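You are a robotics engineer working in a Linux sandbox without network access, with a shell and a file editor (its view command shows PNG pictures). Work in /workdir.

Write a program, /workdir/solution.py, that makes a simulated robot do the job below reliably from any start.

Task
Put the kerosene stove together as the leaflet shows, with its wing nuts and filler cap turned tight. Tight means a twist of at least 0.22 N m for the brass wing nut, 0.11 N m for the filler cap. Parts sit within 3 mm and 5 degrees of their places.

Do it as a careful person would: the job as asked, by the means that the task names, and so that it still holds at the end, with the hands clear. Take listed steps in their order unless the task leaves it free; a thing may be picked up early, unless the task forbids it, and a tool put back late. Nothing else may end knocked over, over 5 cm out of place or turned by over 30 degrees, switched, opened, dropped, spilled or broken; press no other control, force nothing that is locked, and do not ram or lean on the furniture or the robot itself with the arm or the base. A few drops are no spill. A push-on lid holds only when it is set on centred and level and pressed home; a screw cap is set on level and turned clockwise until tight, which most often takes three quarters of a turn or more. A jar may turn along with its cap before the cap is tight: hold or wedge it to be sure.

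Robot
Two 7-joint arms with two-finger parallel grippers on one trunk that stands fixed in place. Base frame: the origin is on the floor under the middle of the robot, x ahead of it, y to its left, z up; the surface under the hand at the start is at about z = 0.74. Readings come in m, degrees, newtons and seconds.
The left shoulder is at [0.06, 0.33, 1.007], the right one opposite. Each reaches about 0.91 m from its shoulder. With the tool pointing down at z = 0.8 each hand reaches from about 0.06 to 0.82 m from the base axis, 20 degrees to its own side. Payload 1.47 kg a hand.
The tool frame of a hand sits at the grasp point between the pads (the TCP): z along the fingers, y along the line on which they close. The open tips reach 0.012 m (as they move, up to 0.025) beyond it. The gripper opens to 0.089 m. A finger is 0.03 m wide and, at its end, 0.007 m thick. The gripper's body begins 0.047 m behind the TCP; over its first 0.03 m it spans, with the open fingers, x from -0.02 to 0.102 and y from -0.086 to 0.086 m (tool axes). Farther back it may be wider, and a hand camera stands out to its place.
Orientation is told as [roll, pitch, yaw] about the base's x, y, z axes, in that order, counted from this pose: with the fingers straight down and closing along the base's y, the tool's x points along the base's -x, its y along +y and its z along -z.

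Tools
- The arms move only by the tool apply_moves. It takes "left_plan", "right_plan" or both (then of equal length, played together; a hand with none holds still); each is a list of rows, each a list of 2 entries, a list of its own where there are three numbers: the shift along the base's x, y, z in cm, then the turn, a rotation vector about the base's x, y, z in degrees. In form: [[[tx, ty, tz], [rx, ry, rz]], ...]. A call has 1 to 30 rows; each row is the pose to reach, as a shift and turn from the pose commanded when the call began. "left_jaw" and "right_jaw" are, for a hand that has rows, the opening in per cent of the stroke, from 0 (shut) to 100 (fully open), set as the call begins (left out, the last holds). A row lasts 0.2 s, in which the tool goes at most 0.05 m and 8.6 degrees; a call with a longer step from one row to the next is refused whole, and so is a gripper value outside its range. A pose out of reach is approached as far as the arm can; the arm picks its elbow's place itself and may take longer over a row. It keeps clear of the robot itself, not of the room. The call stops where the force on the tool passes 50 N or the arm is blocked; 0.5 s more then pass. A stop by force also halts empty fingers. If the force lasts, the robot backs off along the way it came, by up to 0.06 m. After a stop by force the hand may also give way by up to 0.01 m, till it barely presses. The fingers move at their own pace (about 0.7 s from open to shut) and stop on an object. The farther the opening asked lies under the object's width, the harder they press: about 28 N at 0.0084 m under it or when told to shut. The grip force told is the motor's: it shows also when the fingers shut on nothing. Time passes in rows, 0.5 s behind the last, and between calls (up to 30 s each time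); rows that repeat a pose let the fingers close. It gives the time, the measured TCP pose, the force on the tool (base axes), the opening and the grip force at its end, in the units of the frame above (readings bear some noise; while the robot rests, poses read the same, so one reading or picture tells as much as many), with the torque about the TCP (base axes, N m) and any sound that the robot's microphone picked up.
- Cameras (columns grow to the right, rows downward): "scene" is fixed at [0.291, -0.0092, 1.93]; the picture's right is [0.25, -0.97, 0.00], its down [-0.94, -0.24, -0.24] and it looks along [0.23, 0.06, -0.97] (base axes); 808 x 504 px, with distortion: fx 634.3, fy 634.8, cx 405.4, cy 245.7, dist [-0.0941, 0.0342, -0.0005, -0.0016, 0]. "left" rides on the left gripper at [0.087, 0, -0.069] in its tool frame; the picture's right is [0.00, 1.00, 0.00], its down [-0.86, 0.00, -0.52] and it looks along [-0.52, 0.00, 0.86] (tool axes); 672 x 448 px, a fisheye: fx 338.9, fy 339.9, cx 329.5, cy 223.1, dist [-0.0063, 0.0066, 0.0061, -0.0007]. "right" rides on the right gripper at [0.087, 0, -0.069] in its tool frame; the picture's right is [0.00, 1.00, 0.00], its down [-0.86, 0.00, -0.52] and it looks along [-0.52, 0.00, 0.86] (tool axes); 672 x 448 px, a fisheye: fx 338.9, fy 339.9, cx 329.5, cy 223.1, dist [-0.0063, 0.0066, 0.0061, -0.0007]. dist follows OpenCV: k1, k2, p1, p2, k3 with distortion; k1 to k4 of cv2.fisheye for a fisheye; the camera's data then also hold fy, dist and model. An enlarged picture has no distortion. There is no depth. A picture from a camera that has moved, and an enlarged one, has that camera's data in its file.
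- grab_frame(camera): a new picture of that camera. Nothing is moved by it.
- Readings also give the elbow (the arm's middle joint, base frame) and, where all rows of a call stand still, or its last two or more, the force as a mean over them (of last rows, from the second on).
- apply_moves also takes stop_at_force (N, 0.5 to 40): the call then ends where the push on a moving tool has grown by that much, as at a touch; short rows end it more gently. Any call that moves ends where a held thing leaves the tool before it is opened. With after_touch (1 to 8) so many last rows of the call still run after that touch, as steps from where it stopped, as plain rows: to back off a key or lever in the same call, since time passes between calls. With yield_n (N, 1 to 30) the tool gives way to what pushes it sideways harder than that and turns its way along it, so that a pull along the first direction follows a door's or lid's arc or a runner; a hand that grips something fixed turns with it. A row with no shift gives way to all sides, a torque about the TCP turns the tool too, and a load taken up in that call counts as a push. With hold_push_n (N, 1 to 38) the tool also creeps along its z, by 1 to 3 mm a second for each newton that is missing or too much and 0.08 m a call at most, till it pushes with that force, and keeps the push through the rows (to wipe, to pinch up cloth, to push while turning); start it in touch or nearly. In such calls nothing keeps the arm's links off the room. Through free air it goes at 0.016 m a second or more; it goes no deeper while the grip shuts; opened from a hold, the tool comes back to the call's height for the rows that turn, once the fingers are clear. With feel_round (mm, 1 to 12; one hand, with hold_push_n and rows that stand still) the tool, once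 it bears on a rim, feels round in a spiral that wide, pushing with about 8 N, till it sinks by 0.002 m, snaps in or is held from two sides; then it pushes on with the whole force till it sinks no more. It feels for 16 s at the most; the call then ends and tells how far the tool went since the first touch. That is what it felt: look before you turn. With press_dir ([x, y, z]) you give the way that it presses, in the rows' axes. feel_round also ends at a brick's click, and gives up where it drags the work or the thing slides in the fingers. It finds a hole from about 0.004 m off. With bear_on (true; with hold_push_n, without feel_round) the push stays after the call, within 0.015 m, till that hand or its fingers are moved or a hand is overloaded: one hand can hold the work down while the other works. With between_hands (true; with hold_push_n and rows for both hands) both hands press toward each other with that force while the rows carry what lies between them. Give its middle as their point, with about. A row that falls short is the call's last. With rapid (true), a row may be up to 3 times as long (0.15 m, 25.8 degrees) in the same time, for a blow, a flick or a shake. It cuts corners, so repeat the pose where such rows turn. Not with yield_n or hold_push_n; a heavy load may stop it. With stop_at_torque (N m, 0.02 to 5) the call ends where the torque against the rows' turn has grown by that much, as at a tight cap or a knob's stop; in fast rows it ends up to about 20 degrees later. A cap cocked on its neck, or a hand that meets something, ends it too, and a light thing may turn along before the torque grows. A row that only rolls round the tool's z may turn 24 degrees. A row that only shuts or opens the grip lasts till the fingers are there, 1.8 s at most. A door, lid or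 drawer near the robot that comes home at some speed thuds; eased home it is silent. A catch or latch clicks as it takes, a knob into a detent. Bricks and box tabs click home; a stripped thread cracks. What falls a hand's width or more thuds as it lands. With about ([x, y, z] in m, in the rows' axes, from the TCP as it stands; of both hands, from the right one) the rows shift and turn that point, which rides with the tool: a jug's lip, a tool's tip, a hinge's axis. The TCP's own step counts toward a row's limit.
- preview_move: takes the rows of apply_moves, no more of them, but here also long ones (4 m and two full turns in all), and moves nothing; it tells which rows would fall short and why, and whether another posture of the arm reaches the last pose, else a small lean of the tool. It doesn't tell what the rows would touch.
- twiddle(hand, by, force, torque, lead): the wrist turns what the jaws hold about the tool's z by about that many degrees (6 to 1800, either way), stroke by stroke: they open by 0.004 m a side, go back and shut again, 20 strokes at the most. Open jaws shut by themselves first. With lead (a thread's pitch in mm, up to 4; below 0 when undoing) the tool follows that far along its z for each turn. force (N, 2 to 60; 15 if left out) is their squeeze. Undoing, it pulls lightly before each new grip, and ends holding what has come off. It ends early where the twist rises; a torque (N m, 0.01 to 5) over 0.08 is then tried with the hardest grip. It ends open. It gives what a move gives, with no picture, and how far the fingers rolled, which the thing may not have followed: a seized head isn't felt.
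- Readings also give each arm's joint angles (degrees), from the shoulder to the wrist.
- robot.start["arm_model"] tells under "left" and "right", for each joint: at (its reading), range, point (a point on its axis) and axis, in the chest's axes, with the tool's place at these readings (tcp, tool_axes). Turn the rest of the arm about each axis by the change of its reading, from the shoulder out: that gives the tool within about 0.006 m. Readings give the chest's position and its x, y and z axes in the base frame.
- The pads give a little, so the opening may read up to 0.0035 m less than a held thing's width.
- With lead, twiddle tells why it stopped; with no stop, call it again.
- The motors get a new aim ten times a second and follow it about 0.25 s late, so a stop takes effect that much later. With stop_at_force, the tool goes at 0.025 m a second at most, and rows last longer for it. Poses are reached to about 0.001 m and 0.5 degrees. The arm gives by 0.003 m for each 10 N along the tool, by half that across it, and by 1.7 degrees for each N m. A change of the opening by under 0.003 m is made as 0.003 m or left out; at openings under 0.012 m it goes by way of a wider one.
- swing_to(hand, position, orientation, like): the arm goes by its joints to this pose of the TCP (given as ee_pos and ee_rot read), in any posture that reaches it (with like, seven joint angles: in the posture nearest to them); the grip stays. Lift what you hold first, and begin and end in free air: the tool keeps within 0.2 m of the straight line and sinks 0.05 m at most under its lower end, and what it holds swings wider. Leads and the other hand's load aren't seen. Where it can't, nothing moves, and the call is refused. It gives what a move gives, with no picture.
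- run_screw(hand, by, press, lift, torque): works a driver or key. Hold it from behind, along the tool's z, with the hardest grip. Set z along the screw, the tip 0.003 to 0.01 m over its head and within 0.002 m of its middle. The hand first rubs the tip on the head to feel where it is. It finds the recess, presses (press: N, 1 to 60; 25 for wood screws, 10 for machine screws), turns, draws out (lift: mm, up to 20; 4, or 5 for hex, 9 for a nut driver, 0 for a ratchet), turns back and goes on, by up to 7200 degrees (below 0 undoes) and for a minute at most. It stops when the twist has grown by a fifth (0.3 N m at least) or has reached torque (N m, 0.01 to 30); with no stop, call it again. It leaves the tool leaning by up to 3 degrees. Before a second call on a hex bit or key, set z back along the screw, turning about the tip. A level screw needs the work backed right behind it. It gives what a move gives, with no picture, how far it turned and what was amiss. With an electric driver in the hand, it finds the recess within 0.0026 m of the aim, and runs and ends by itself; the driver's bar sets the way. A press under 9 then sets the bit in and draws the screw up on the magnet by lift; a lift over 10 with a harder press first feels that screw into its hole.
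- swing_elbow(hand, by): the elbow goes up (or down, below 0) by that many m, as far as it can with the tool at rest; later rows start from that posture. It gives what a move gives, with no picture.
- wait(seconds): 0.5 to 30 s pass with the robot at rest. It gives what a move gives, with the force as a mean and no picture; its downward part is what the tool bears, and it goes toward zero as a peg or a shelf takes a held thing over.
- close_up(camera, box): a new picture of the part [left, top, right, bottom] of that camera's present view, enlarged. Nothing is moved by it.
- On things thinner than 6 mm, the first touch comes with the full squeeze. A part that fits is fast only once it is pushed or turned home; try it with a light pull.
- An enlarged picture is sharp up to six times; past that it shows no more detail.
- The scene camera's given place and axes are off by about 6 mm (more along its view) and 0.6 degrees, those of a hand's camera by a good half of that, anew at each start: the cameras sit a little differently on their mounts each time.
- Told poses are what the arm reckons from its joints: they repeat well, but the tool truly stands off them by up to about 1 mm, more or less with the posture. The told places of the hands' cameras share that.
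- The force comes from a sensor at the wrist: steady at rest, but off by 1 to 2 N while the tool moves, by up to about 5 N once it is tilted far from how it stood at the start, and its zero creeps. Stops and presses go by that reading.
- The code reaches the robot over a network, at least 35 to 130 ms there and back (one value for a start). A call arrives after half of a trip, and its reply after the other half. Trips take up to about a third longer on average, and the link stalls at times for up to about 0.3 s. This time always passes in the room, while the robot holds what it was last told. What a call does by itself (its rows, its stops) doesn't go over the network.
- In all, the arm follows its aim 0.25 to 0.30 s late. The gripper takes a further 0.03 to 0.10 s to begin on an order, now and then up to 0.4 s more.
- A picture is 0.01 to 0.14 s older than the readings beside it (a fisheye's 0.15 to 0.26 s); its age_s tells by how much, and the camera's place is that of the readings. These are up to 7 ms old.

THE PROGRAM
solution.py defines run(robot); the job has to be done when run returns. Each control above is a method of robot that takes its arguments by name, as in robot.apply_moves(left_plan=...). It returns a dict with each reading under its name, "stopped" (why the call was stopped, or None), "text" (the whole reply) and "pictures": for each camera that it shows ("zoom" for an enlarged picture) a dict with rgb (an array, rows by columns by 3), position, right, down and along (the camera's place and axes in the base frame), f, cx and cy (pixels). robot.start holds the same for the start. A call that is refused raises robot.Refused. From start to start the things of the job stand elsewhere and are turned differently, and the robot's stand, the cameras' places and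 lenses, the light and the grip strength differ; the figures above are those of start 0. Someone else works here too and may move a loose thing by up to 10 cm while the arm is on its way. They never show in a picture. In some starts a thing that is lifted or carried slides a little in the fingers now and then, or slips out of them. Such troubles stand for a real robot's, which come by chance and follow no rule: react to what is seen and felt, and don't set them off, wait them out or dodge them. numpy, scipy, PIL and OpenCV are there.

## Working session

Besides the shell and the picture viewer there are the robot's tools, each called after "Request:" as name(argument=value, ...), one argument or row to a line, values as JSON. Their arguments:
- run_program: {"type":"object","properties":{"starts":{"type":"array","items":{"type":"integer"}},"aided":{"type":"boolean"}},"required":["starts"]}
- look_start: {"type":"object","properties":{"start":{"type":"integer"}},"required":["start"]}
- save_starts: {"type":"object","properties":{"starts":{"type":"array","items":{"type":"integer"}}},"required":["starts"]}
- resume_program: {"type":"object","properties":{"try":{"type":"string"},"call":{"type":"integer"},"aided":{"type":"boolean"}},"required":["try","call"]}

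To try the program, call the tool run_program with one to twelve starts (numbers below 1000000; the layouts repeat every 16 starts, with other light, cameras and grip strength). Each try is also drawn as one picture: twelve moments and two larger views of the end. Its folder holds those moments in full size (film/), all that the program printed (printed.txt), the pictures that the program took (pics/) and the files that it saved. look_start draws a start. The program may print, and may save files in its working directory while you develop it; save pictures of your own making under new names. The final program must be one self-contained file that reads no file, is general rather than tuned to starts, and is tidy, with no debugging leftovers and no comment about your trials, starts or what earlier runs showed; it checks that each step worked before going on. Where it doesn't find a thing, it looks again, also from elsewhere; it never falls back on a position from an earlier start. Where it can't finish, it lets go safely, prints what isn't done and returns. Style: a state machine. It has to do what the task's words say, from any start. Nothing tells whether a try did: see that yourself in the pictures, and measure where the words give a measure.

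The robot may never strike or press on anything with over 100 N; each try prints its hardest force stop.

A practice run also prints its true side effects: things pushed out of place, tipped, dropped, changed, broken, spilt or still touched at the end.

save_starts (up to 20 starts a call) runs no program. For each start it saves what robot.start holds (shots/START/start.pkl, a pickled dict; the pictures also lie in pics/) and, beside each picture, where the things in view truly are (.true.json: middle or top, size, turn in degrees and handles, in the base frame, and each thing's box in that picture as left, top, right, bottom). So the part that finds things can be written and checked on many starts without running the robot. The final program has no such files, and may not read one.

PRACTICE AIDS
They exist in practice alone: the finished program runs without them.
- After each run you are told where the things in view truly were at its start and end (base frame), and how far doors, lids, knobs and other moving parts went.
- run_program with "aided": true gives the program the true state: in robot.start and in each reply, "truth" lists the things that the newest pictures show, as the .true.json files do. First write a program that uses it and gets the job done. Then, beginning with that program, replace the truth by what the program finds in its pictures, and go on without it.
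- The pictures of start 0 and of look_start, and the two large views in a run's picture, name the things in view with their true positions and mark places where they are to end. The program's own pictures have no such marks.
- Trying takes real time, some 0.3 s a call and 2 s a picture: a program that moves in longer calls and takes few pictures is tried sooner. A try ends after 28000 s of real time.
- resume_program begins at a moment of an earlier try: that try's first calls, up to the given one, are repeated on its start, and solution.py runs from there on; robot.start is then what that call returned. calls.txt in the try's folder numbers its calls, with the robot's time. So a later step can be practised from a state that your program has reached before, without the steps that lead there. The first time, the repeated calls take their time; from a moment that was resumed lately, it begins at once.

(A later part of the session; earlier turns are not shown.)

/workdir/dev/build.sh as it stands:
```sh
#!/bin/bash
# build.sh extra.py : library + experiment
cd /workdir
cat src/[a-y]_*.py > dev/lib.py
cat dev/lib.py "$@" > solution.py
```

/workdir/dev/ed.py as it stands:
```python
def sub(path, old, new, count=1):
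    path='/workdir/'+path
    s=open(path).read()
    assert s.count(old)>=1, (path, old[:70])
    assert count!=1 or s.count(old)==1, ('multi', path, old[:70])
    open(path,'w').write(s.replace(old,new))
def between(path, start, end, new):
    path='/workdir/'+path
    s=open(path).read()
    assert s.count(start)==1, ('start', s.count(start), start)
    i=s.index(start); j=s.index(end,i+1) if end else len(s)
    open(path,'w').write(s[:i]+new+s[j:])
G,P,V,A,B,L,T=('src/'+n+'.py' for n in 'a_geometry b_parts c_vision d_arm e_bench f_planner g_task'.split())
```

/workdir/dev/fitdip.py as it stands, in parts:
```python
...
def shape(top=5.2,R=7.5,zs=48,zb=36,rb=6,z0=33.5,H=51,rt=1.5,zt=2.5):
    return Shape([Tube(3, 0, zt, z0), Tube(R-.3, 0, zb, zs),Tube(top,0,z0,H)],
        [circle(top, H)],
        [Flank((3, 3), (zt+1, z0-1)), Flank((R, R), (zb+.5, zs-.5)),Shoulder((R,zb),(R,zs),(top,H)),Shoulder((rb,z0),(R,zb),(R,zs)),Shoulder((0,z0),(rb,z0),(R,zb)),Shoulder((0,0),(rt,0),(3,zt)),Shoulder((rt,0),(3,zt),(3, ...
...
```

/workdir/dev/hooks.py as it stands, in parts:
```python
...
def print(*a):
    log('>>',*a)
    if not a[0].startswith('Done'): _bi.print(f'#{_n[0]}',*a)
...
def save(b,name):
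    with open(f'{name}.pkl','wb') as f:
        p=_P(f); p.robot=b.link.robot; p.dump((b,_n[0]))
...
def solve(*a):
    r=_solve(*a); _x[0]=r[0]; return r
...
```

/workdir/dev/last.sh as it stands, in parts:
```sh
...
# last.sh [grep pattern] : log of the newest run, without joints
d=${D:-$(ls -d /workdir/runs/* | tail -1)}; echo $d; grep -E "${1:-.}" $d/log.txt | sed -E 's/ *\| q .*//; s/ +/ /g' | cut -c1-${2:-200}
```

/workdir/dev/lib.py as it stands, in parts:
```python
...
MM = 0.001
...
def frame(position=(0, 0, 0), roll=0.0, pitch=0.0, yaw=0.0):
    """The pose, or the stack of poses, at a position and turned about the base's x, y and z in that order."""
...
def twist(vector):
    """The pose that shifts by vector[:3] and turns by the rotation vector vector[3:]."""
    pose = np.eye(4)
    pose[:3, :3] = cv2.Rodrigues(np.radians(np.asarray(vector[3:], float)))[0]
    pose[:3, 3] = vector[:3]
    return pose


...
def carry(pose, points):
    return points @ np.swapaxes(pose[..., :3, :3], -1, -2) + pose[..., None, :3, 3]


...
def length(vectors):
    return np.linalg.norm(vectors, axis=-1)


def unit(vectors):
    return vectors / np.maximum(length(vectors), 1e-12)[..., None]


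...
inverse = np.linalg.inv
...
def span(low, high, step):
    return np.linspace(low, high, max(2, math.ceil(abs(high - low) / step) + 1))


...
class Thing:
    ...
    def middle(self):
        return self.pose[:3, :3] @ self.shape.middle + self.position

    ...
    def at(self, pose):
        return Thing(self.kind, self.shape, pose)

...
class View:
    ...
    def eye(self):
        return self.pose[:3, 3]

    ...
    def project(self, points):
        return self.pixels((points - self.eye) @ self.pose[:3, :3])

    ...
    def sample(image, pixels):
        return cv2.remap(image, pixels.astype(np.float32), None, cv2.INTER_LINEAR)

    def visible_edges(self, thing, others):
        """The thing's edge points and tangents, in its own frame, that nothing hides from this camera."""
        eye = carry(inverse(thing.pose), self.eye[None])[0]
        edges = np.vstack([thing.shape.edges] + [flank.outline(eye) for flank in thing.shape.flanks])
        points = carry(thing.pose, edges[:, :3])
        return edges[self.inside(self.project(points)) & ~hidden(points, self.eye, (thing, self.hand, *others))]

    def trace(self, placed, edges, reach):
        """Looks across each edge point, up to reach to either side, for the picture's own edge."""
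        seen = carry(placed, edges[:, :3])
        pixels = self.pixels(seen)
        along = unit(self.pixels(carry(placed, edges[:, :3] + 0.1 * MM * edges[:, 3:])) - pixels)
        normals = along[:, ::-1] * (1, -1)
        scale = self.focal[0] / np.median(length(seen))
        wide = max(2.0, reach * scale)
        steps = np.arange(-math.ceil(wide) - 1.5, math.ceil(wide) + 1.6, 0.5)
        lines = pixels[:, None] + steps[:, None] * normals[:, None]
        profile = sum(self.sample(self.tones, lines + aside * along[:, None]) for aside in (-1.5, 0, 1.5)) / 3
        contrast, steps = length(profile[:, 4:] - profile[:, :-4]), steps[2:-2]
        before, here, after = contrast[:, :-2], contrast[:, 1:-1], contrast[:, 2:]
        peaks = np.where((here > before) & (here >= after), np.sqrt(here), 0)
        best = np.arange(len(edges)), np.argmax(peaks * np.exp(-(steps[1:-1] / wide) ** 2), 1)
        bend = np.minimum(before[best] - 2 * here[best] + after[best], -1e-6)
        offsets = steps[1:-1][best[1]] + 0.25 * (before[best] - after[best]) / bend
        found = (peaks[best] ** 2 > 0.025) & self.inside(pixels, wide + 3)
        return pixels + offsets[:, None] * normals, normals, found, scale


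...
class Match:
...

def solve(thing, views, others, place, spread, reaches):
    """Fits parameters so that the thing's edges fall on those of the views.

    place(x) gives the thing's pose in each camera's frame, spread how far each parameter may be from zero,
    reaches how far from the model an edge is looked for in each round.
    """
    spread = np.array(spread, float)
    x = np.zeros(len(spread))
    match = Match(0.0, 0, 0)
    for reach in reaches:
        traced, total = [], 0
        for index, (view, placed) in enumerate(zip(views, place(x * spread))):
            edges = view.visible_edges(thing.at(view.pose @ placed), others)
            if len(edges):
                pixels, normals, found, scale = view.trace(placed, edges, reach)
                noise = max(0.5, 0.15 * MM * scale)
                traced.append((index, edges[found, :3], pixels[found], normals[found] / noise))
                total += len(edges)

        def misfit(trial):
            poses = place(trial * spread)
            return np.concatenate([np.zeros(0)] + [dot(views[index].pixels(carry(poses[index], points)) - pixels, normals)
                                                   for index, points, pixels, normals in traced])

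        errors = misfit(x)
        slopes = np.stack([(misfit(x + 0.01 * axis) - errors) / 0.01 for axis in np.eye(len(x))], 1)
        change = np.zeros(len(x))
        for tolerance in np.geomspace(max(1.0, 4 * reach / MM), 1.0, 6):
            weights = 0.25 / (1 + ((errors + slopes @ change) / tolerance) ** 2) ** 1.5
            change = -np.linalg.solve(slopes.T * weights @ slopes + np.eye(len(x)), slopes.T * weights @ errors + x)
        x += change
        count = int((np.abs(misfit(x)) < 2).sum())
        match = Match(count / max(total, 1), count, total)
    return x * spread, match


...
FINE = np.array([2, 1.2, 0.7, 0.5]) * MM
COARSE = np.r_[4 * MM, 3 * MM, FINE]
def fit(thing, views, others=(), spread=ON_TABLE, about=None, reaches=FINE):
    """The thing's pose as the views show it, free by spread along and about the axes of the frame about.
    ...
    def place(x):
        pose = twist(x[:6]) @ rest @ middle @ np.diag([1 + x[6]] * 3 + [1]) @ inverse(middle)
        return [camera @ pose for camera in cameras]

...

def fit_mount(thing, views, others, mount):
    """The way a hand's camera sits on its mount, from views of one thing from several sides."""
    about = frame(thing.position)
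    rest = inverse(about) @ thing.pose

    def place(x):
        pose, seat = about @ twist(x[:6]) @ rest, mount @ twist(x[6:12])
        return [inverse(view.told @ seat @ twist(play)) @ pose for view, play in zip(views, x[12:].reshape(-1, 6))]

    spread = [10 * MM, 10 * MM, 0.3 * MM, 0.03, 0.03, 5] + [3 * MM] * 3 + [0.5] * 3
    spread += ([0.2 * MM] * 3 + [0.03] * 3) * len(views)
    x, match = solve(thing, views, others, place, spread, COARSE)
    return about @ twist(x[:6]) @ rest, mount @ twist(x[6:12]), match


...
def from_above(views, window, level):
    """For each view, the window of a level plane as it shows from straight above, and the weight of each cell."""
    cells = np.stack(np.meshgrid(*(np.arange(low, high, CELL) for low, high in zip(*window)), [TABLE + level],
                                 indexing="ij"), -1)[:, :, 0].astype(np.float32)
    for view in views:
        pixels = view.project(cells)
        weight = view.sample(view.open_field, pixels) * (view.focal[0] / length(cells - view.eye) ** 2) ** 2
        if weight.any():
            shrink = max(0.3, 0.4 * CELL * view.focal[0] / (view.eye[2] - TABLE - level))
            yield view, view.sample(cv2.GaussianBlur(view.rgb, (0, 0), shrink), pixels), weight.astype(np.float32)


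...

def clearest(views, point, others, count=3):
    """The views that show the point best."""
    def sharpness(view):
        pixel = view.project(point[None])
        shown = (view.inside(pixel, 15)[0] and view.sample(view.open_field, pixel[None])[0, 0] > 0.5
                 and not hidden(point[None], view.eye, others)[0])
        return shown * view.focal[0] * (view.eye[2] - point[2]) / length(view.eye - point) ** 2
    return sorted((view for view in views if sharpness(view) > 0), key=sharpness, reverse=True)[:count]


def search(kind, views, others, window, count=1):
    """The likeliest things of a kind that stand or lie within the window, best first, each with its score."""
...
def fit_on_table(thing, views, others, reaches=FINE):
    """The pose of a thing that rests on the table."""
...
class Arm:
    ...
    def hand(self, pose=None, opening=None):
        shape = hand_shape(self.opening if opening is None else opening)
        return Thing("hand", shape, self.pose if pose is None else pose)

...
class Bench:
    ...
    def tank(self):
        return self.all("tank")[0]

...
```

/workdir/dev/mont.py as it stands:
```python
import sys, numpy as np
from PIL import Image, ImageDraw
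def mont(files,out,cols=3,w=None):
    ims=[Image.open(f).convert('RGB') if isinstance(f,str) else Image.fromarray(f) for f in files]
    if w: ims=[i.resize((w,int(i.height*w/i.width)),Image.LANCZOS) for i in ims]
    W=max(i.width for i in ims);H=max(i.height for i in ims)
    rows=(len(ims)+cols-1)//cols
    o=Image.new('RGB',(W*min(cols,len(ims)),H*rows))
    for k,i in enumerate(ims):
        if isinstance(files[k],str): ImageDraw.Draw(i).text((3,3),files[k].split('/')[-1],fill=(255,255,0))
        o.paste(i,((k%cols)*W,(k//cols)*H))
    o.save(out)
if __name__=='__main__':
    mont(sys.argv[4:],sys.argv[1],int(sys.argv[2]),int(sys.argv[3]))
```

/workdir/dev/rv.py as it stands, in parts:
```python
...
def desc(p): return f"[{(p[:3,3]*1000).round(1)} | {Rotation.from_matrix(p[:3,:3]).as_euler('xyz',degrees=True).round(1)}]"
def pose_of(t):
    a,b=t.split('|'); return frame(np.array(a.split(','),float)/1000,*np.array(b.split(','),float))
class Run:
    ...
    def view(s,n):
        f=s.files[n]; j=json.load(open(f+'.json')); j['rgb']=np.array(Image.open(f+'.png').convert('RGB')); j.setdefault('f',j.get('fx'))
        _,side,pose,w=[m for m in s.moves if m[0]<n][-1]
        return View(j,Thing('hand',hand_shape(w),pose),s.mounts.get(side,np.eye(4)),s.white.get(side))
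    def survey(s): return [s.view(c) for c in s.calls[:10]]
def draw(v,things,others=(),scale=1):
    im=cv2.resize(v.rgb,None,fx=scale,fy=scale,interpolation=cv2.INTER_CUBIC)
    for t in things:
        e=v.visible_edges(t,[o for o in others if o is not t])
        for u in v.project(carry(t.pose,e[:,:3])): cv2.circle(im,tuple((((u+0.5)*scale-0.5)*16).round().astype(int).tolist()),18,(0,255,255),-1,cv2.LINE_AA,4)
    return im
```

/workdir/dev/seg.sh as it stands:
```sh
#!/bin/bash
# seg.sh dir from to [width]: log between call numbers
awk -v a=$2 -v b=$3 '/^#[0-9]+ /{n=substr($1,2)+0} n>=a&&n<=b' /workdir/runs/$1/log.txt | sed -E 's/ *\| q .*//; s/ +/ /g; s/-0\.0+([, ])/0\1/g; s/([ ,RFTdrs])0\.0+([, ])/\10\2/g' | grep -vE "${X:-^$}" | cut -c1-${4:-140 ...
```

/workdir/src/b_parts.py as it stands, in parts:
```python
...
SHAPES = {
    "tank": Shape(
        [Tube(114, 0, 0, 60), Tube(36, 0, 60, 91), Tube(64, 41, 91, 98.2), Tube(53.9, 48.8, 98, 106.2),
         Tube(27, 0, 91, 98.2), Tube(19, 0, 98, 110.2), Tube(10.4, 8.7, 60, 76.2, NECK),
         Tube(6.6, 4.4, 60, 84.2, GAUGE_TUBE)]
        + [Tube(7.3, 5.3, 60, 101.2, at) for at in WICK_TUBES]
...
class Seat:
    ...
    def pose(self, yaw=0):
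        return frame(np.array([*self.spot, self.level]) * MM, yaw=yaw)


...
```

```bash
cd /workdir; cat dev/e7.py | head -60; grep -l -i "plate" runs/0{0,1,2}*/printed.txt runs/0{0,1}*/log.txt 2>/dev/null | tr '\n' ' '
```

```text
def run(robot):
    x=X(robot); h='left'
    x.show=lambda *a:0
    def shots(h,name,T,size,views):
        for k,(yaw,tilt,dist) in enumerate(views):
            R=tool(yaw,31.2-tilt); p=np.array(T)-dist*(R@np.array([-0.5175,0,0.8557]))-R@CAMP
            if x.swing(h,[p[0],p[1],max(p[2],1.03)],R) is None: continue
            x.move(h,p,R,hold=2); x.zoom(h,T,size,f'{name}{k}')
            x.move(h,[p[0],p[1],max(p[2],1.03)])
    x.swing('right',[0.3,-0.55,1.1],tool(-150))
    shots(h,'plate',[0.565,0.492,0.746],0.13,[(-180,5,0.33),(-100,40,0.33),(-30,55,0.35)])
    shots(h,'nut',[0.319,0.118,0.749],0.025,[(-70,5,0.2),(-270,68,0.2)])
    x.swing(h,[0.3,0.45,1.1],tool(-90))
    h='right'
    x.swing(h,[0.5,-0.2,1.1],tool(-90))
    T=np.array([0.564,0.18,0.84])
    shots(h,'tank',T,0.08,[(-320,45,0.36),(-280,45,0.36),(-240,60,0.36)])
    shots(h,'ring',[0.605,-0.1,0.76],0.11,[(-180,2,0.3),(-270,45,0.3),(-265,72,0.4),(-20,55,0.35)])
    shots(h,'spreader',[0.531,-0.257,0.754],0.035,[(-150,5,0.25),(-225,60,0.2),(-225,76,0.22)])
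    shots(h,'narrow',[0.434,-0.197,0.774],0.045,[(-200,5,0.25),(-200,50,0.25)])
    shots(h,'wide',[0.505,-0.381,0.779],0.07,[(-200,5,0.25),(-200,50,0.25)])
    shots(h,'chim',[0.384,-0.048,0.782],0.085,[(-200,5,0.3),(-270,50,0.3)])
runs/002_start0/printed.txt runs/013_start0/printed.txt runs/020_start0/printed.txt runs/021_start0/printed.txt runs/028_start0/printed.txt runs/028_start5/printed.txt runs/015_start0/log.txt runs/017_start0/log.txt runs/019_start0/log.txt 
```

```bash
cd /workdir; cat dev/e13.py | head -50; echo ....; cat dev/e14.py | head -40; cut -c1-170 runs/020_start0/printed.txt | head -30
```

```text
def run(robot):
    b=restore('017_start0/surveyed',robot); a=b.arms[0]
    e=b.plan(b.bench.all('plate')[0],LEAFLET[12]); b.fetch(e)
    save(b,'above')
    goal=e.thing.pose@e.grip.pose
    a.settle(shifted(goal,z=0.02),0.5*MM); a.set_jaws(0.066); a.touch(shifted(goal,z=-5*MM)); shot(a,'touch')
    a.go(shifted(a.aim,z=1.0*MM)); a.set_jaws(0.062); shot(a,'62')
    a.set_jaws(0.0585); shot(a,'58')
    for i in range(6):
        if a.follow([shifted(a.aim,z=3*MM)]*3): break
        shot(a,'up')
....
def run(robot):
    b=restore('022_start0/above',robot); a=b.arms[0]; th=b.bench.all('plate')[0]
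    for name,az,roll,pitch,up,close in (('gentle',0,0,0,1.4,0.0555),('hard',0,0,0,1.4,0),('az10',10,0,0,1.4,0),('roll+',0,4,0,1.4,0),('roll-',0,-4,0,1.4,0),('pitch',0,0,15,1.4,0)):
        log('==',name)
        g=pinches((0,-90,1),1,58,64,(pitch,))[0]
        goal=th.pose@frame(yaw=az)@g.pose@frame((0,0,0.021))@frame(roll=roll)@frame((0,0,-0.021))
        a.go(shifted(goal,z=0.02),0.064); a.touch(shifted(goal,z=-5*MM))
        a.go(shifted(a.aim,z=up*MM)); z0=a.aim.copy(); a.set_jaws(close); shot(a,name+'_closed')
        for h in (3,10,30):
            if a.follow([shifted(z0,z=h*MM)]*3): break
        shot(a,name+'_up')
        a.touch(shifted(z0,z=0.5*MM),6); a.set_jaws(0.066); a.go(shifted(a.aim,z=0.09))
        v=a.look(outline_of(th)); th.pose,m=fit_on_table(th,[v],[],np.r_[8*MM,4*MM,3*MM,FINE]); log('  plate',desc(th.pose),m)
Traceback (most recent call last):
  File "solution.py", line 1291, in run
    e=b.plan(b.bench.all('plate')[0],LEAFLET[12]); b.fetch(e)
                                                   ~~~~~~~^^^
  File "solution.py", line 1182, in fetch
    self.bench.travel(arm, shifted(thing.pose @ grip.pose, z=LIFT), grip.opening)
    ~~~~~~~~~~~~~~~~~^^^^^^^^^^^^^^^^^^^^^^^^^^^^^^^^^^^^^^^^^^^^^^^^^^^^^^^^^^^^
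  File "solution.py", line 1035, in travel
    self.move(arm, goal, opening)
    ~~~~~~~~~^^^^^^^^^^^^^^^^^^^^
  File "solution.py", line 1022, in move
    raise Trouble(f"the {arm.side} hand was stopped on its way ({stopped})")
<run_path>.Trouble: the left hand was stopped on its way (it fell short)
```

```bash
cd /workdir; grep -h SOUND runs/031_*/log.txt | sed -E 's/ \| q.*//; s/ P.* w/ w/' | cut -c1-150 | head -20; for s in 33 36 40 44; do echo $s; grep -E "look_at_load" runs/031_start$s/log.txt | sed -E 's/ +(best_)?fit look_at_load/\1/; s/ s[-0-9.]+$//; s/-0\.0([, ]|$)/0\1/g;s/([,dr])0\.0/\10/g' | tr '\n' ';'; echo; done | cut -c1-1300
```

```text
33
 wick M(0.86,84) d-0.9,0.7,0.2 r-0.5,-0.7,0; wick M(0.79,69) d-0.3,0.3,0.1 r0.4,-0.7,0.1;best_ wick M(0.79,77) d-2.0,0.4,2.8 r-0.1,0.2,0; wick M(0.82,74) d-1.8,0.4,0 r0,-1.0,0; wick M(0.70,69) d-1.2,0.2,0.1 r-0.1,-0.8,0;best_ wick M(0.76,74) d-2.5,0.3,2.3 r0,0.1,0; wick M(0.79,77) d-0.8,-0.3,0.1 r0.5,-0.8,0;best_ wick M(0.80,78) d-1.7,-0.3,1.8 r0.3,0,0; wick M(0.85,70) d-1.6,0.4,-0.1 r0.7,-1.1,0; dipstick M(0.89,58) d0.6,0.5,1.7 r0,-1.9,0.3; dipstick M(0.93,71) d-0.7,0.5,-0.4 r0,-0.2,0; cap M(0.97,77) d0.5,0.6,0.3 r0.3,-0.1,0; narrow sleeve M(0.92,146) d-0.4,0.6,-0.3 r-0.1,-0.1,0; spreader M(0.75,53) d0.3,0.4,0 r-0.7,0,0;best_ spreader M(0.80,56) d1.2,0.4,-1.2 r-0.8,-0.4,0.3; wide sleeve M(0.84,161) d-0.7,-0.3,-0.3 r0.1,-0.1,0; chimney M(0.92,205) d-0.9,0.7,0.5 r-0.6,0,0; plate M(0.78,248) d-0.1,0.4,-0.5 r-0.1,-0.1,0.3;best_ plate M(0.78,248) d0,0.4,-0.6 r-0.1,-0.1,0.3; nut M(0.94,161) d0.5,0.4,0.2 r0.1,-0.1,0.1; nut M(0.92,165) d0.2,0.2,0.1 r-0.4,0.2,0;
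36
 wick M(0.86,84) d-1.4,-0.6,0 r0.7,-1.2,0; wick M(0.80,71) d-1.1,0.8,0 r-0.2,-0.7,0;best_ wick M(0.82,72) d-5.1,0.9,6.2 r-0.3,-6.1,0; wick M(0.85,83) d-1.9,-0.2,-0.1 r0.3,-1.7,0; wick M(0.76,70) d0.2,0.1,0 r0.4,0.3,0;best_ wick M(0.87,85) d-2.5,0.3,1.8 r0,-7.3,0; wick M(0.81,68) d-0.9,0.7,-0.2 r-0.6,-0.7,-0.1; wick M(0.70,69) d-1.7,0,-0.1 r-0.1,-1.3,0;best_ wick M(0.83,81) d-2.8,0,1.8 r-0.1,-0.2,0; dipstick M(0.92,77) d-0.2,-0.3,0 r0,0.2,0.1; cap M(0.97,86) d0.1,-0.1,0 r0.1,-0.3,0; narrow sleeve M(0.86,131) d-0.2,0.2,-0.1 r0.1,0,0; spreader M(0.68,45) d-0.7,0.6,-0.5 r0,-0.1,0;best_ spreader M(0.75,49) d-0.8,0.6,-0.4 r-0.2,0,0; wide sleeve M(0.88,167) d-0.9,0.3,0 r-0.5,-0.1,0; chimney M(0.88,198) d-0.1,-0.6,0.4 r0.8,0,0; nut M(0.93,164) d-0.3,0,-0.1 r0.9,-0.1,0; plate M(0.84,271) d-0.8,0.4,-0.4 r0.1,-0.3,0.3; nut M(0.93,157) d0.2,0.1,0.1 r0.3,-0.1,0.5; nut M(0.97,146) d0.5,0.6,0.2 r-0.4,0,0.1; nut M(0.93,148) d-0.3,0.1,-0.2 r-0.1,0.1,0; pan ring M(0.74,193) d-1.7,0,1.6 r0.1,-2.1,0;best_ pan ring M(0.70,176) d-1.5,0,1.5 r0.1,-2.7,-0.4;
40
 wick M(0.87,85) d-0.6,0.1,0.2 r0.1,-1.1,0; wick M(0.73,72) d-0.2,-0.3,0 r0.4,-0.5,0;best_ wick M(0.96,94) d-2.9,0,5.1 r-0.3,0.6,0; wick M(0.76,66) d-1.0,0.3,-0.1 r0.4,-0.6,0;best_ wick M(0.79,77) d-3.0,0.5,2.0 r-0.3,-0.4,0; wick M(0.86,84) d-0.8,-0.4,0.1 r0.4,-1.2,0; wick M(0.82,72) d-0.1,0.1,0.4 r0.1,-1.0,0; wick M(0.84,82) d-1.0,-0.3,0.2 r0.4,-1.3,0; dipstick M(0.88,73) d0.2,-0.2,0.3 r0.2,0.3,0.3; cap M(0.92,79) d-0.1,0.5,0.1 r0.3,-0.7,0; narrow sleeve M(0.85,135) d0.2,0.4,0.4 r0,-0.1,0; spreader M(0.76,51) d0.1,0.7,0.1 r-0.1,-0.1,0;best_ spreader M(0.80,55) d0.8,0.7,0 r-0.5,-1.9,0; wide sleeve M(0.95,172) d0,0.9,0.6 r0,0,0; chimney M(0.86,194) d0.2,0.2,0.8 r-0.6,0,0; nut M(0.85,129) d0.1,-0.2,0.1 r0.2,-0.3,0; plate M(0.75,240) d-0.8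,0.5,0.9 r0.2,-1.2,0.2;best_ plate M(0.80,256) d-0.8,0.6,1.1 r0.6,-1.1,0.3; nut M(0.92,160) d0.1,0,0.2 r0.2,-0.3,0.3; nut M(0.95,166) d0.7,0.7,0.4 r0,-0.2,0.1; nut M(0.94,165) d0.1,-0.2,0.2 r0.4,0.1,0; pan ring M(0.54,104) d1.6,0.3,0.7 r0,1.1,0;best_ pan ring M(0.66,127) d1.1,0.4,3.6 r-0.1,2.0,-0.2;
44
 wick M(0.83,81) d-1.3,0.1,0 r-0.3,-1.4,0; wick M(0.77,75) d-0.2,0.1,0.3 r-0.2,-0.6,0;best_ wick M(0.87,85) d10.8,-0.2,1.7 r0.5,14.9,-0.1; wick M(0.66,65) d0.2,0.3,-0.8 r-0.2,1.2,0.1;best_ wick M(0.95,93) d-10.2,0.4,2.2 r-0.3,-7.9,0; wick M(0.79,73) d-1.3,-0.1,-0.1 r-0.4,-1.2,0;best_ wick M(0.82,73) d-5.1,-0.1,5.9 r-0.5,-6.6,0; wick M(0.76,74) d-0.8,0,0.5 r-0.2,-1.4,0;best_ wick M(0.84,82) d-2.1,0,2.1 r-0.2,-6.0,0; wick M(0.80,78) d-0.8,-0.2,0.3 r0.2,-1.2,0;best_ wick M(0.87,85) d-1.9,-0.2,2.0 r0.2,-1.0,0; wick M(0.75,69) d-1.2,-0.6,0.1 r0.3,-1.0,-0.1;best_ wick M(0.92,87) d-2.0,-0.7,2.1 r0.3,0.2,0; dipstick M(0.93,74) d-0.3,-0.1,-0.1 r-0.1,0,-0.1; cap M(0.55,44) d0.4,-0.5,0.1 r-2.5,-0.6,0;best_ cap M(0.96,72) d1.3,-1.6,-0.4 r-0.2,-0.2,0; narrow sleeve M(0.92,145) d0.1,-0.4,0.4 r-0.1,0.1,0; spreader M(0.92,56) d-0.8,-2.0,-0.4 r1.8,-0.8,0.6; wide sleeve M(0.88,166) d-1.3,-0.3,0.1 r-0.1,0.1,0; chimney M(0.47,105) d0.5,-0.2,-0.2 r-0.2,1.0,0;best_ chimney M(0.90,201) d-2.0,0.6,1.2 r-0.8,0,0; nut M(0.87,127) d0.8,-1.7,0.6 r0.3,0.1,0; plate M(0.77,242) d-0.4,-0.2,0.3 r0.1,-0.2,-0.1;best_ plate M(0.77,242) d-0.5,-0.1,0.3 r0.1,-0.2,-0.1;
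```

```bash
cd /workdir; cat > dev/cal.py <<'EOF'
from rv import *
import sys,time
TRUE={33:(411,9,-88),34:(638,77,178),35:(725,150,-90),36:(498,50,-94),39:(625,50,-90),40:(505,15,-89),43:(714,162,-89),44:(544,228,-83),45:(575,50,-90),46:(653,205,-92),47:(555,99,-94),38:(590,129,-90)}
def load(s):
    R=Run(f'031_start{s}'); R.fitted=R.mounts; R.mounts={}
    m=re.search(r"search survey tank.*?'\[(.*?)\]",'\n'.join(R.log)); R.t0=pose_of(m[1])
    ends=[]; n=0
    for l in R.log:
        if l.startswith('#'): n=int(l.split()[0][1:])
        if l.strip().startswith('mount'): ends.append(n+1)
    R.close={'r':[c for c in R.calls[10:] if c<=ends[0]]}
    if len(ends)>1: R.close['l']=[c for c in R.calls[10:] if ends[0]<c<=ends[1]]
    return R
if __name__=='__main__':
  for s in TRUE:
    R=load(s); print(s,desc(R.t0),(R.t0[:2,3]*1000-TRUE[s][:2]).round(1),[l.split('mount')[1][:42] for l in R.log if 'mount' in l],R.close)
  ims=[]
  for s in (34,46,47):
    R=load(s); R.mounts=R.fitted
    ims+=[draw(R.view(c),[Thing('tank',SHAPES['tank'],R.tank)]) for c in R.close['r'][:2]]
  mont(ims,'/workdir/v/a.png',3,480)
EOF
cd dev; python cal.py | sed -E 's/ +/ /g' | cut -c1-190
```

```text
33 [[410.3 11. 740.1] | [ 0. 0. -88.7]] [-0.7 2. ] [' [411.0,8.3,740.0 | 0.0,-0.0,-88.4] [-1.4,', ' [410.9,8.2,739.7 | 0.0,-0.0,-88.5] [1.0,-'] {'r': [27, 29, 31, 34], 'l': [37, 39, 41, 43]}
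34 [[636.5 78.1 739.9] | [ 0. 0.1 177.9]] [-1.5 1.1] [' [636.3,78.1,740.2 | 0.0,0.1,178.2] [1.3,-'] {'r': [27, 29, 31, 33]}
35 [[725.6 150.7 740.1] | [ 0. 0. -90.]] [0.6 0.7] [' [725.8,150.5,739.7 | 0.0,-0.0,-89.9] [-0.', ' [725.1,150.9,739.8 | 0.0,0.0,-90.0] [-0.8'] {'r': [27, 29, 31, 33], 'l': [36, 38, 40, 42]}
36 [[496.7 50.2 739.9] | [ 0. 0. -93.7]] [-1.3 0.2] [' [498.2,49.5,740.0 | -0.0,-0.1,-93.7] [1.7', ' [497.8,49.5,740.0 | -0.0,-0.1,-93.7] [-1.'] {'r': [27, 30, 32, 34], 'l': [37, 39, 41, 43]
39 [[627.1 53.3 740.1] | [ 0. 0. -89.5]] [2.1 3.3] [' [627.3,52.2,738.8 | 0.0,0.1,-90.3] [-0.9,', ' [625.3,50.5,739.3 | 0.0,0.0,-90.1] [2.1,-'] {'r': [27, 29, 31, 33], 'l': [37, 39, 41, 43]}
40 [[505.5 12.2 739.9] | [ 0. 0. -89.6]] [ 0.5 -2.8] [' [505.2,14.0,739.0 | -0.0,-0.1,-89.2] [0.0', ' [505.4,13.0,739.3 | 0.0,-0.1,-89.5] [-0.9'] {'r': [27, 29, 31, 33], 'l': [36, 38, 40, 42
43 [[711.2 164.2 740. ] | [ 0. 0. -88.7]] [-2.8 2.2] [' [713.1,163.2,739.4 | -0.0,-0.0,-88.7] [-3', ' [713.7,163.2,739.0 | -0.0,-0.0,-88.9] [-0'] {'r': [27, 29, 31, 33], 'l': [36, 38, 40, 42
44 [[541.5 229.3 740. ] | [ 0. 0. -82.6]] [-2.5 1.3] [' [542.3,229.4,738.6 | -0.1,-0.0,-82.5] [0.', ' [543.3,228.4,737.9 | -0.1,-0.0,-82.7] [0.'] {'r': [27, 29, 31, 33], 'l': [36, 38, 40, 42
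45 [[575.8 47.4 739.9] | [ 0. 0. -89.6]] [ 0.8 -2.6] [' [574.6,50.0,739.3 | -0.0,-0.1,-89.9] [0.7', ' [574.4,49.0,739.5 | -0.1,-0.1,-90.1] [0.4'] {'r': [27, 29, 31, 33], 'l': [36, 38, 40, 42
46 [[650.1 211.8 739.9] | [ 0. 0. -91.1]] [-2.9 6.8] [' [650.0,211.7,739.8 | 0.0,0.0,-90.4] [-1.1'] {'r': [27, 29, 31, 33]}
47 [[560.1 102.3 739.8] | [ 0. 0. -94.1]] [5.1 3.3] [' [558.8,101.3,739.7 | -0.0,-0.0,-94.1] [1.'] {'r': [27, 29, 31, 33]}
38 [[590.2 129.8 740. ] | [ 0. 0. -90.5]] [0.2 0.8] [' [589.6,128.7,739.6 | 0.0,-0.1,-90.2] [-2.', ' [589.5,128.6,739.7 | -0.0,-0.0,-90.1] [1.'] {'r': [27, 29, 31, 33], 'l': [36, 38, 40, 42]
```

View /workdir/v/a.png

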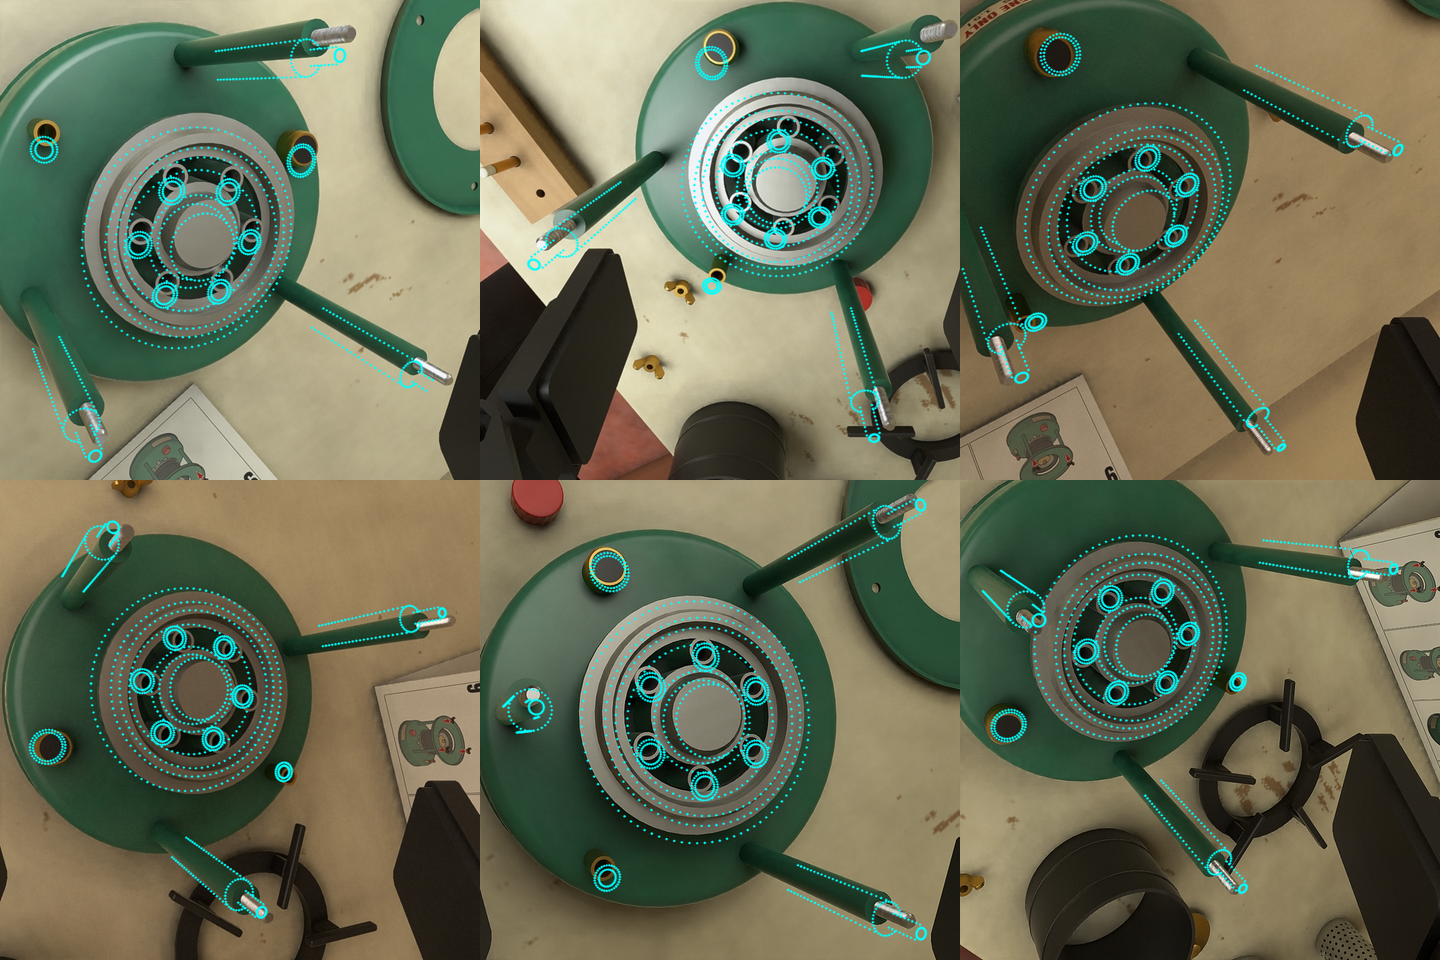

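```bash
cd /workdir; PYTHONPATH=dev python - <<'EOF'
from ed import *
sub(V,'''    def trace(self, placed, edges, reach):''','''    def contrast(self, poses, edges):
        """For each of the poses, how much more the picture changes across the edges than along them."""
        pixels = self.project(carry(poses, edges[:, :3]))
        along = unit(self.project(carry(poses, edges[:, :3] + 0.1 * MM * edges[:, 3:])) - pixels)
        reach = max(1.2, 0.8 * MM * self.focal[0] / length(poses[0, :3, 3] - self.eye))
        across, lengthwise = (length(self.sample(self.tones, pixels + way) - self.sample(self.tones, pixels - way))
                              for way in (reach * along[..., ::-1] * (1, -1), reach * along))
        return (self.sample(self.open_field, pixels) * (np.minimum(across, 0.25) - np.minimum(lengthwise, 0.25))).mean(1)

    def trace(self, placed, edges, reach):''')
between(V,'''    for view in views:
        pixels = view.project(carry(poses, edges[:, :3]))''','def clearest','''    return poses[np.argmax(score + sum(view.contrast(poses, edges) for view in views))]


''')
sub(V,'def solve(thing, views, others, place, spread, reaches):','def solve(thing, views, others, place, spread, reaches, guides=None):')
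sub(V,'''    reaches how far from the model an edge is looked for in each round.
''','''    reaches how far from the model an edge is looked for in each round. The first round looks at the guides, if given.
''')
sub(V,'''        for index, (view, placed) in enumerate(zip(views, place(x * spread))):''','''        for index, (view, placed) in enumerate(zip(views, guides or place(x * spread))):''')
sub(V,'''        errors = misfit(x)
''','''        errors, guides = misfit(x), None
''')
sub(V,'np.geomspace(max(1.0, 4 * reach / MM), 1.0, 6)','np.geomspace(np.percentile(np.r_[np.abs(errors), 0], 75) + 4 * reach / MM, 1.0, 7)')
sub(V,'''def fit_mount(thing, views, others, mount):''','''def best_shift(thing, view, others, half):
    """The thing, shifted along the table by up to half either way, to where its edges lie on the most contrast."""
    edges = view.visible_edges(thing, others)
    if not len(edges):
        return thing
    steps = span(-half, half, 1.3 * MM)
    poses = frame(np.array(list(itertools.product(steps, steps, [0])))) @ thing.pose
    return thing.at(poses[np.argmax(view.contrast(poses, edges[::1 + len(edges) // 400]))])


def fit_mount(thing, views, others, mount):''')
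sub(V,'''    x, match = solve(thing, views, others, place, spread, COARSE)
    return about @ twist(x[:6]) @ rest, mount''','''    guides = [inverse(view.pose) @ fit(best_shift(thing, view, others, 0.02), [view], others,
                                       (5 * MM, 5 * MM, 8 * MM, 1, 1, 1.5), reaches=COARSE)[0] for view in views]
    x, match = solve(thing, views, others, place, spread, np.r_[MM, FINE], guides)
    return about @ twist(x[:6]) @ rest, mount''')
sub(V,'[3 * MM] * 3 + [0.5] * 3','[3 * MM, 3 * MM, 6 * MM] + [0.5] * 3')
EOF
dev/build.sh dev/hooks.py; cat > dev/cal2.py <<'EOF'
from cal import *
import pickle
for s in TRUE:
    R=load(s); t=Thing('tank',SHAPES['tank'],R.t0); sv=R.survey(); o=f'{s}'; M={}
    for k,vs in (('r',sv[5:]),('l',sv[:5])):
        if k not in R.close: continue
        t0=time.time(); p,m,ma=fit_mount(t,[R.view(c) for c in R.close[k]]+clearest(vs,t.middle+(0,0,.01),[]),[],np.eye(4)); t.pose=p; M[k]=m
        o+=f' {k} {ma.share:.2f} err{(p[:3,3]*1000-(*TRUE[s][:2],740)).round(1)} m{(m[:3,3]*1000).round(1)}'
    print(o,f'{time.time()-t0:.1f}s'); pickle.dump((M,t.pose),open(f'/workdir/dev/cal{s}.pk','wb'))
EOF
cd dev; python cal2.py | sed -E 's/ +/ /g'
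```

```text
33 r 0.85 err[ 0.1 -0.7 -0. ] m[-1.5 0.6 10.4] l 0.82 err[-0. -0.8 -0.3] m[ 1. -3.1 3.4] 1.6s
34 r 0.86 err[-0.3 0.1 -0.8] m[-3.9 7.7 5.2] 1.0s
35 r 0.84 err[ 0.3 0.5 -0.2] m[-0.1 4.5 -4.7] l 0.81 err[ 0.1 0.9 -0.1] m[-0.8 0.5 4.8] 1.6s
36 r 0.87 err[ 0.2 -0.4 0. ] m[ 1.7 1.9 -0.9] l 0.87 err[-0.2 -0.5 -0. ] m[-1. 0.4 -8.7] 1.5s
39 r 0.85 err[-0.4 -0.4 -0. ] m[-4. -2.1 -1.7] l 0.83 err[-0.2 0.5 0.2] m[ 2.3 -0.9 3.3] 1.5s
40 r 0.85 err[-0. -0.7 -0.3] m[-0.3 2.7 -2.4] l 0.82 err[ 0.3 -2.1 -0.3] m[-0.9 1.5 -0.2] 1.5s
43 r 0.87 err[-0.5 1.2 -0.7] m[-3.6 -1.2 -5.2] l 0.85 err[ 0.5 1.2 -0.2] m[-1.3 -1. 4.5] 1.5s
44 r 0.87 err[-0.5 -1.4 -0.3] m[ 1.8 3.3 -2.8] l 0.80 err[ 0.4 -0.7 -0.6] m[ 0.4 -1.2 -0.9] 1.5s
45 r 0.82 err[-0.4 0. -0.7] m[ 0.7 0.7 -2.2] l 0.85 err[-0.6 -1. -0.5] m[ 0.4 0.7 -7.8] 1.6s
46 r 0.86 err[-1. 0.5 -0.7] m[-1.2 1.2 1.1] 1.1s
47 r 0.86 err[-0.5 1.3 -0.6] m[ 0.3 1.4 -4.8] 1.3s
38 r 0.79 err[-0.4 -0.3 -0.4] m[-2.1 -1.1 4.5] l 0.87 err[-0.5 -0.4 -0.3] m[ 1.5 0.4 -5.6] 1.6s
```

```bash
cd /workdir; S(){ X='^==|review' dev/seg.sh $1 $2 $3 ${4:-130}; echo; }; S 031_start44 386 403; S 031_start44 104 119 110 | head -12;  S 031_start45 88 97 120; ls runs/031_start44/o039* runs/031_start44/o040*
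```

```text
#387 t639 l1 P671.0,504.4,855.7 R-1.2,0.1,93.1 F0,0.1,0.8 T-0.02,-0.03,-0.01 w64.4/0
#388 t644 l20 force=4 P672.2,504.7,760.1 R-1.2,0.1,93.1 F0.1,0.3,1.5 T-0.02,0,-0.01 w64.4/0 the force on the tool chan
#389 t646 l1 jaw=0 P671.7,504.7,761.5 R-1.1,0.1,93.1 F-1.0,-0.3,2.9 T-0.01,-0.03,-0.01 w57.5/28
#390 t648 l7 P671.7,504.7,855.7 R-1.5,0.2,93.1 F0.1,-0.1,-1.8 T0,-0.25,-0.01 w57.5/28
#391 t654 l30 P453.9,215.7,995.1 R-1.3,-0.1,-83.0 F0.1,-0.2,-2.2 T-0.01,0.24,0 w57.5/28
 fit look_at_stove tank M(0.61,177) d-0.2,0.9,0 r0,0,1.1 s0.1
#393 t656 l2 P453.8,215.0,990.9 R-1.2,0,-82.1 F0,0.1,-1.9 T-0.07,0.21,-0.01 w57.5/28
 fit look_at_load plate M(0.77,242) d-0.4,-0.2,0.3 r0.1,-0.2,-0.1 s-0.0
 best_fit look_at_load plate M(0.77,242) d-0.5,-0.1,0.3 r0.1,-0.2,-0.1 s-0.1
 fit look_at_guide tank M(0.97,65) d1.0,-1.7,0 r0,0.0,0 s-0.0
#395 t657 l1 P455.1,213.2,976.7 R-1.2,-0.1,-82.0 F-0.3,-0.3,-1.6 T0,0.16,-0.01 w57.5/28
#396 t658 l7 force=4 P455.2,213.4,972.3 R-0.8,-0.1,-82.1 F-0.2,0.4,-1.3 T-0.08,0.16,-0.01 w57.5/28 the force on the tool chan
#397 t659 l1 P454.9,213.2,976.0 R-1.2,0,-82.1 F-0.1,-0.1,-2.2 T-0.03,0.20,-0.01 w57.5/27
#398 t660 l1 P456.4,211.4,975.8 R-1.2,0.6,-82.1 F0,-0.1,-2.3 T-0.04,0.22,0 w57.5/28
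#399 t661 l7 force=4 P456.5,211.0,972.4 R-0.9,0.4,-82.0 F-0.2,0.4,-1.2 T-0.09,0.16,0.04 w57.5/28 the force on the tool chan
#400 t662 l1 P455.9,211.1,976.8 R-1.4,0.4,-82.0 F-0.1,0.2,-2.0 T-0.07,0.21,-0.01 w57.5/27
#401 t663 l1 P455.6,214.5,976.7 R-1.3,0.4,-82.0 F0.1,-0.2,-2.2 T-0.02,0.22,-0.01 w57.5/28
#402 t664 l7 force=4 P453.1,215.8,971.9 R-1.0,0.1,-81.8 F-12.2,2.2,4.2 T0.05,0.36,0.10 w46.8/12 the force on the tool chan
>> Setback: the plate slipped out of the fingers.
#403 t665 l1 jaw=63.8 P453.1,215.4,971.7 R-1.0,-0.1,-81.7 F-0.1,-0.1,0.5 T0,-0.04,-0.01 w56.4/0

#104 t179 l1 P578.7,212.6,917.2 R0.1,-15.2,157.2 F-0.5,-0.4,1.0 T0.05,-0.12,-0.01 w8.0/28
#105 t179 l1 P582.2,211.8,917.2 R0.5,-15.6,157.7 F-0.6,-0.2,1.0 T0,-0.13,0 w8.0/28
#106 t181 l8 force=4 P582.3,212.0,909.4 R0.5,-15.5,157.6 F-0.6,-0.1,0.9 T0,-0.13,-0.01 w8.0/28 the force on th
#107 t182 l1 P581.2,212.1,917.6 R0.5,-15.6,157.6 F-0.2,-0.4,0.8 T0.03,-0.07,-0.01 w8.0/28
#108 t182 l1 P580.2,210.9,917.1 R0.4,-15.0,157.3 F-0.6,-0.4,1.0 T0.04,-0.13,-0.02 w8.0/28
#109 t184 l8 force=4 P580.1,210.5,909.4 R0.5,-14.9,157.2 F-0.1,-0.7,0.9 T0.04,-0.18,-0.03 w8.0/28 the force on
#110 t184 l1 P579.9,210.4,917.0 R0.5,-15.0,157.2 F-0.5,-0.3,0.9 T0.02,-0.11,-0.01 w8.0/28
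#111 t185 l1 P581.5,213.4,917.2 R0.6,-15.0,157.2 F-0.3,-0.4,1.1 T0.04,-0.10,-0.01 w8.0/27
#112 t186 l8 force=4 P581.8,213.0,909.3 R0.5,-14.8,157.2 F0.7,-0.7,1.2 T-0.03,-0.24,-0.01 w8.0/28 the force on
#113 t187 l1 P581.7,213.3,917.2 R0.5,-15.0,157.2 F-0.7,-0.2,0.7 T0.02,-0.14,-0.01 w8.0/28
#114 t188 l1 P578.3,213.2,916.8 R0.2,-15.4,157.3 F-0.2,-0.4,0.7 T0.05,-0.07,-0.02 w8.0/28
#115 t189 l8 force=4 P578.6,212.9,909.4 R0.1,-15.2,157.3 F0.9,-0.8,1.8 T0.04,-0.17,-0.01 w8.0/28 the force on 
#88 t158 l1 P435.5,344.8,916.0 R-0.2,0.1,-95.3 F-0.3,-0.3,0.1 T0.03,-0.03,0 w21.6/0
#89 t162 l19 force=4 P435.1,345.0,821.0 R-0.2,0.1,-95.3 F0.1,-0.5,-0.1 T0.07,0.01,0 w21.6/0
#90 t164 l1 jaw=0 P435.1,345.1,821.0 R-0.2,0.1,-95.3 F0.6,-0.4,0 T0.02,0,0.00 w8.1/28
#91 t166 l7 P435.2,345.4,916.8 R-0.2,0.1,-95.3 F0,-0.2,-0.3 T0.02,-0.01,0 w8.1/28
#92 t172 l28 P586.4,126.1,1050.6 R-0.2,0.1,69.4 F-0.1,-0.3,-0.1 T0.04,-0.01,0 w8.1/28
#93 t174 l6 P602.5,66.5,1050.4 R-0.5,0.3,29.6 F0.1,-0.4,-0.2 T0.05,0.01,0 w8.1/28
 fit look_at_stove tank M(0.88,1130) d-0.6,-1.0,0 r0,0,-0.2 s-0.2
#95 t175 l4 P601.8,65.5,937.0 R-0.5,0.3,29.7 F-0.3,-0.3,-0.1 T0.03,-0.04,0 w8.1/28
 fit look_at_load wick M(0.76,74) d-1.1,0.5,0.1 r-0.4,-1.1,0 s-0.8
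 best_fit look_at_load wick M(0.91,89) d-2.1,0.5,1.9 r-0.5,-0.4,0 s-0.8
 fit look_at_guide tank M(0.84,122) d-1.0,1.0,0 r0,0,0 s-0.1
#97 t176 l1 P599.5,65.4,924.3 R-1.0,0.5,29.7 F-0.4,-0.3,-0.3 T0.03,-0.06,0 w8.1/27

runs/031_start44/o0392_look_at_stove_tank.jpg
runs/031_start44/o0394_look_at_guide_tank.jpg
runs/031_start44/o0394_look_at_load_plate.jpgls: cannot access 'runs/031_start44/o040*': No such file or directory
```

```bash
cd /workdir; X='^==|review|l1 P' dev/seg.sh 031_start45 98 124 100 | sed -E 's/ T[-0-9.,]+ w.*//'; cat > dev/fitw.py <<'EOF'
from rv import *
def events(R,kind):
    """(fetch picture, closing pose, load picture) for each pick of a kind"""
    out=[];n=0;f=None
    for l in R.log:
        if l.startswith('#'):
            n=int(l.split()[0][1:])
            if ' jaw=0 ' in l and f and len(f)==1: f.append([m for m in R.moves if m[0]==n][0][2])
        if f'fetch {kind} ' in l: f=[max(c for c in R.calls if c<=n+2)]
        if f'  fit look_at_load {kind} ' in l and f and len(f)==2: out.append((*f,n+1)); f=None
    return out
if __name__=='__main__':
    ims=[]
    for s in (45,36,40):
        R=Run(f'031_start{s}'); f,g,h=events(R,'wick')[2]; v=R.view(h)
        p=frame(carry(g,np.array([[0,0,.0249]]))[0]*(1,1,0)+(0,0,.748)); p,m=fit_on_table(Thing('wick',SHAPES['wick'],p),[R.view(f)],[],COARSE)
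        t=Thing('wick',SHAPES['wick'],v.hand.pose@inverse(g)@p); im=draw(v,[t],scale=2); c=v.project(t.middle[None])[0]*2; w=130; print(im.shape)
        ims.append(im[:,int(c[0])-w:int(c[0])+w]); im=cv2.resize(v.rgb,None,fx=2,fy=2,interpolation=cv2.INTER_CUBIC); ims.append(im[:,int(c[0])-w:int(c[0])+w])
    H=min(i.shape[0] for i in ims); Image.fromarray(np.hstack([i[:H] for i in ims])).resize((1170,int(H*.75))).save('/workdir/v/a.png')
EOF
cd dev; python fitw.py
```

```text
#98 t178 l8 force=4 P600.2,65.3,913.3 R-0.9,0.5,29.7 F-0.4,-0.3,0.6
#101 t181 l8 force=4 P601.2,66.5,913.1 R-0.9,0.5,29.7 F-0.4,-0.4,0.1
#104 t184 l8 force=4 P599.8,66.0,913.0 R-0.7,0.9,29.2 F-0.2,0.1,0.6
#107 t186 l8 force=4 P600.5,66.3,912.7 R-0.5,0.2,29.7 F-0.1,-0.2,0.1
#110 t189 l8 force=4 P601.6,64.1,912.6 R-0.9,0.4,29.7 F0,0.5,0.4
#113 t192 l8 force=4 P602.9,67.6,912.3 R-0.7,0.9,29.7 F-0.3,-0.4,0.1
#116 t195 l8 force=4 P598.0,65.0,912.1 R-1.0,0.4,29.7 F0.7,0.2,0.4
>> Setback: the wick doesn't go into its place.
#118 t197 l4 P597.7,63.9,981.4 R-1.0,0.5,29.7 F-0.1,-0.4,0.1
#119 t199 l3 P600.7,64.6,1050.9 R-0.5,0.5,29.7 F0,-0.3,0
 fit look_at_stove tank M(0.89,1166) d1.2,-1.2,0 r0,0,-0.1 s-0.1
#121 t200 l4 P602.0,63.3,936.2 R-0.5,0.5,29.7 F0,-0.4,0
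 fit look_at_load wick M(0.88,86) d0.8,-0.3,-0.2 r0.3,1.3,0 s0.3
 fit look_at_guide tank M(0.86,122) d-1.5,1.1,0 r0,0,0.0 s-0.1
#123 t201 l2 P600.0,63.9,921.2 R-0.1,-0.8,29.7 F-0.2,-0.3,-0.2
#124 t202 l8 force=4 P600.2,64.3,912.0 R-0.1,-0.8,29.7 F0.1,-0.3,0.8
(1344, 1344, 3)
(1344, 1344, 3)
(1344, 1344, 3)
```

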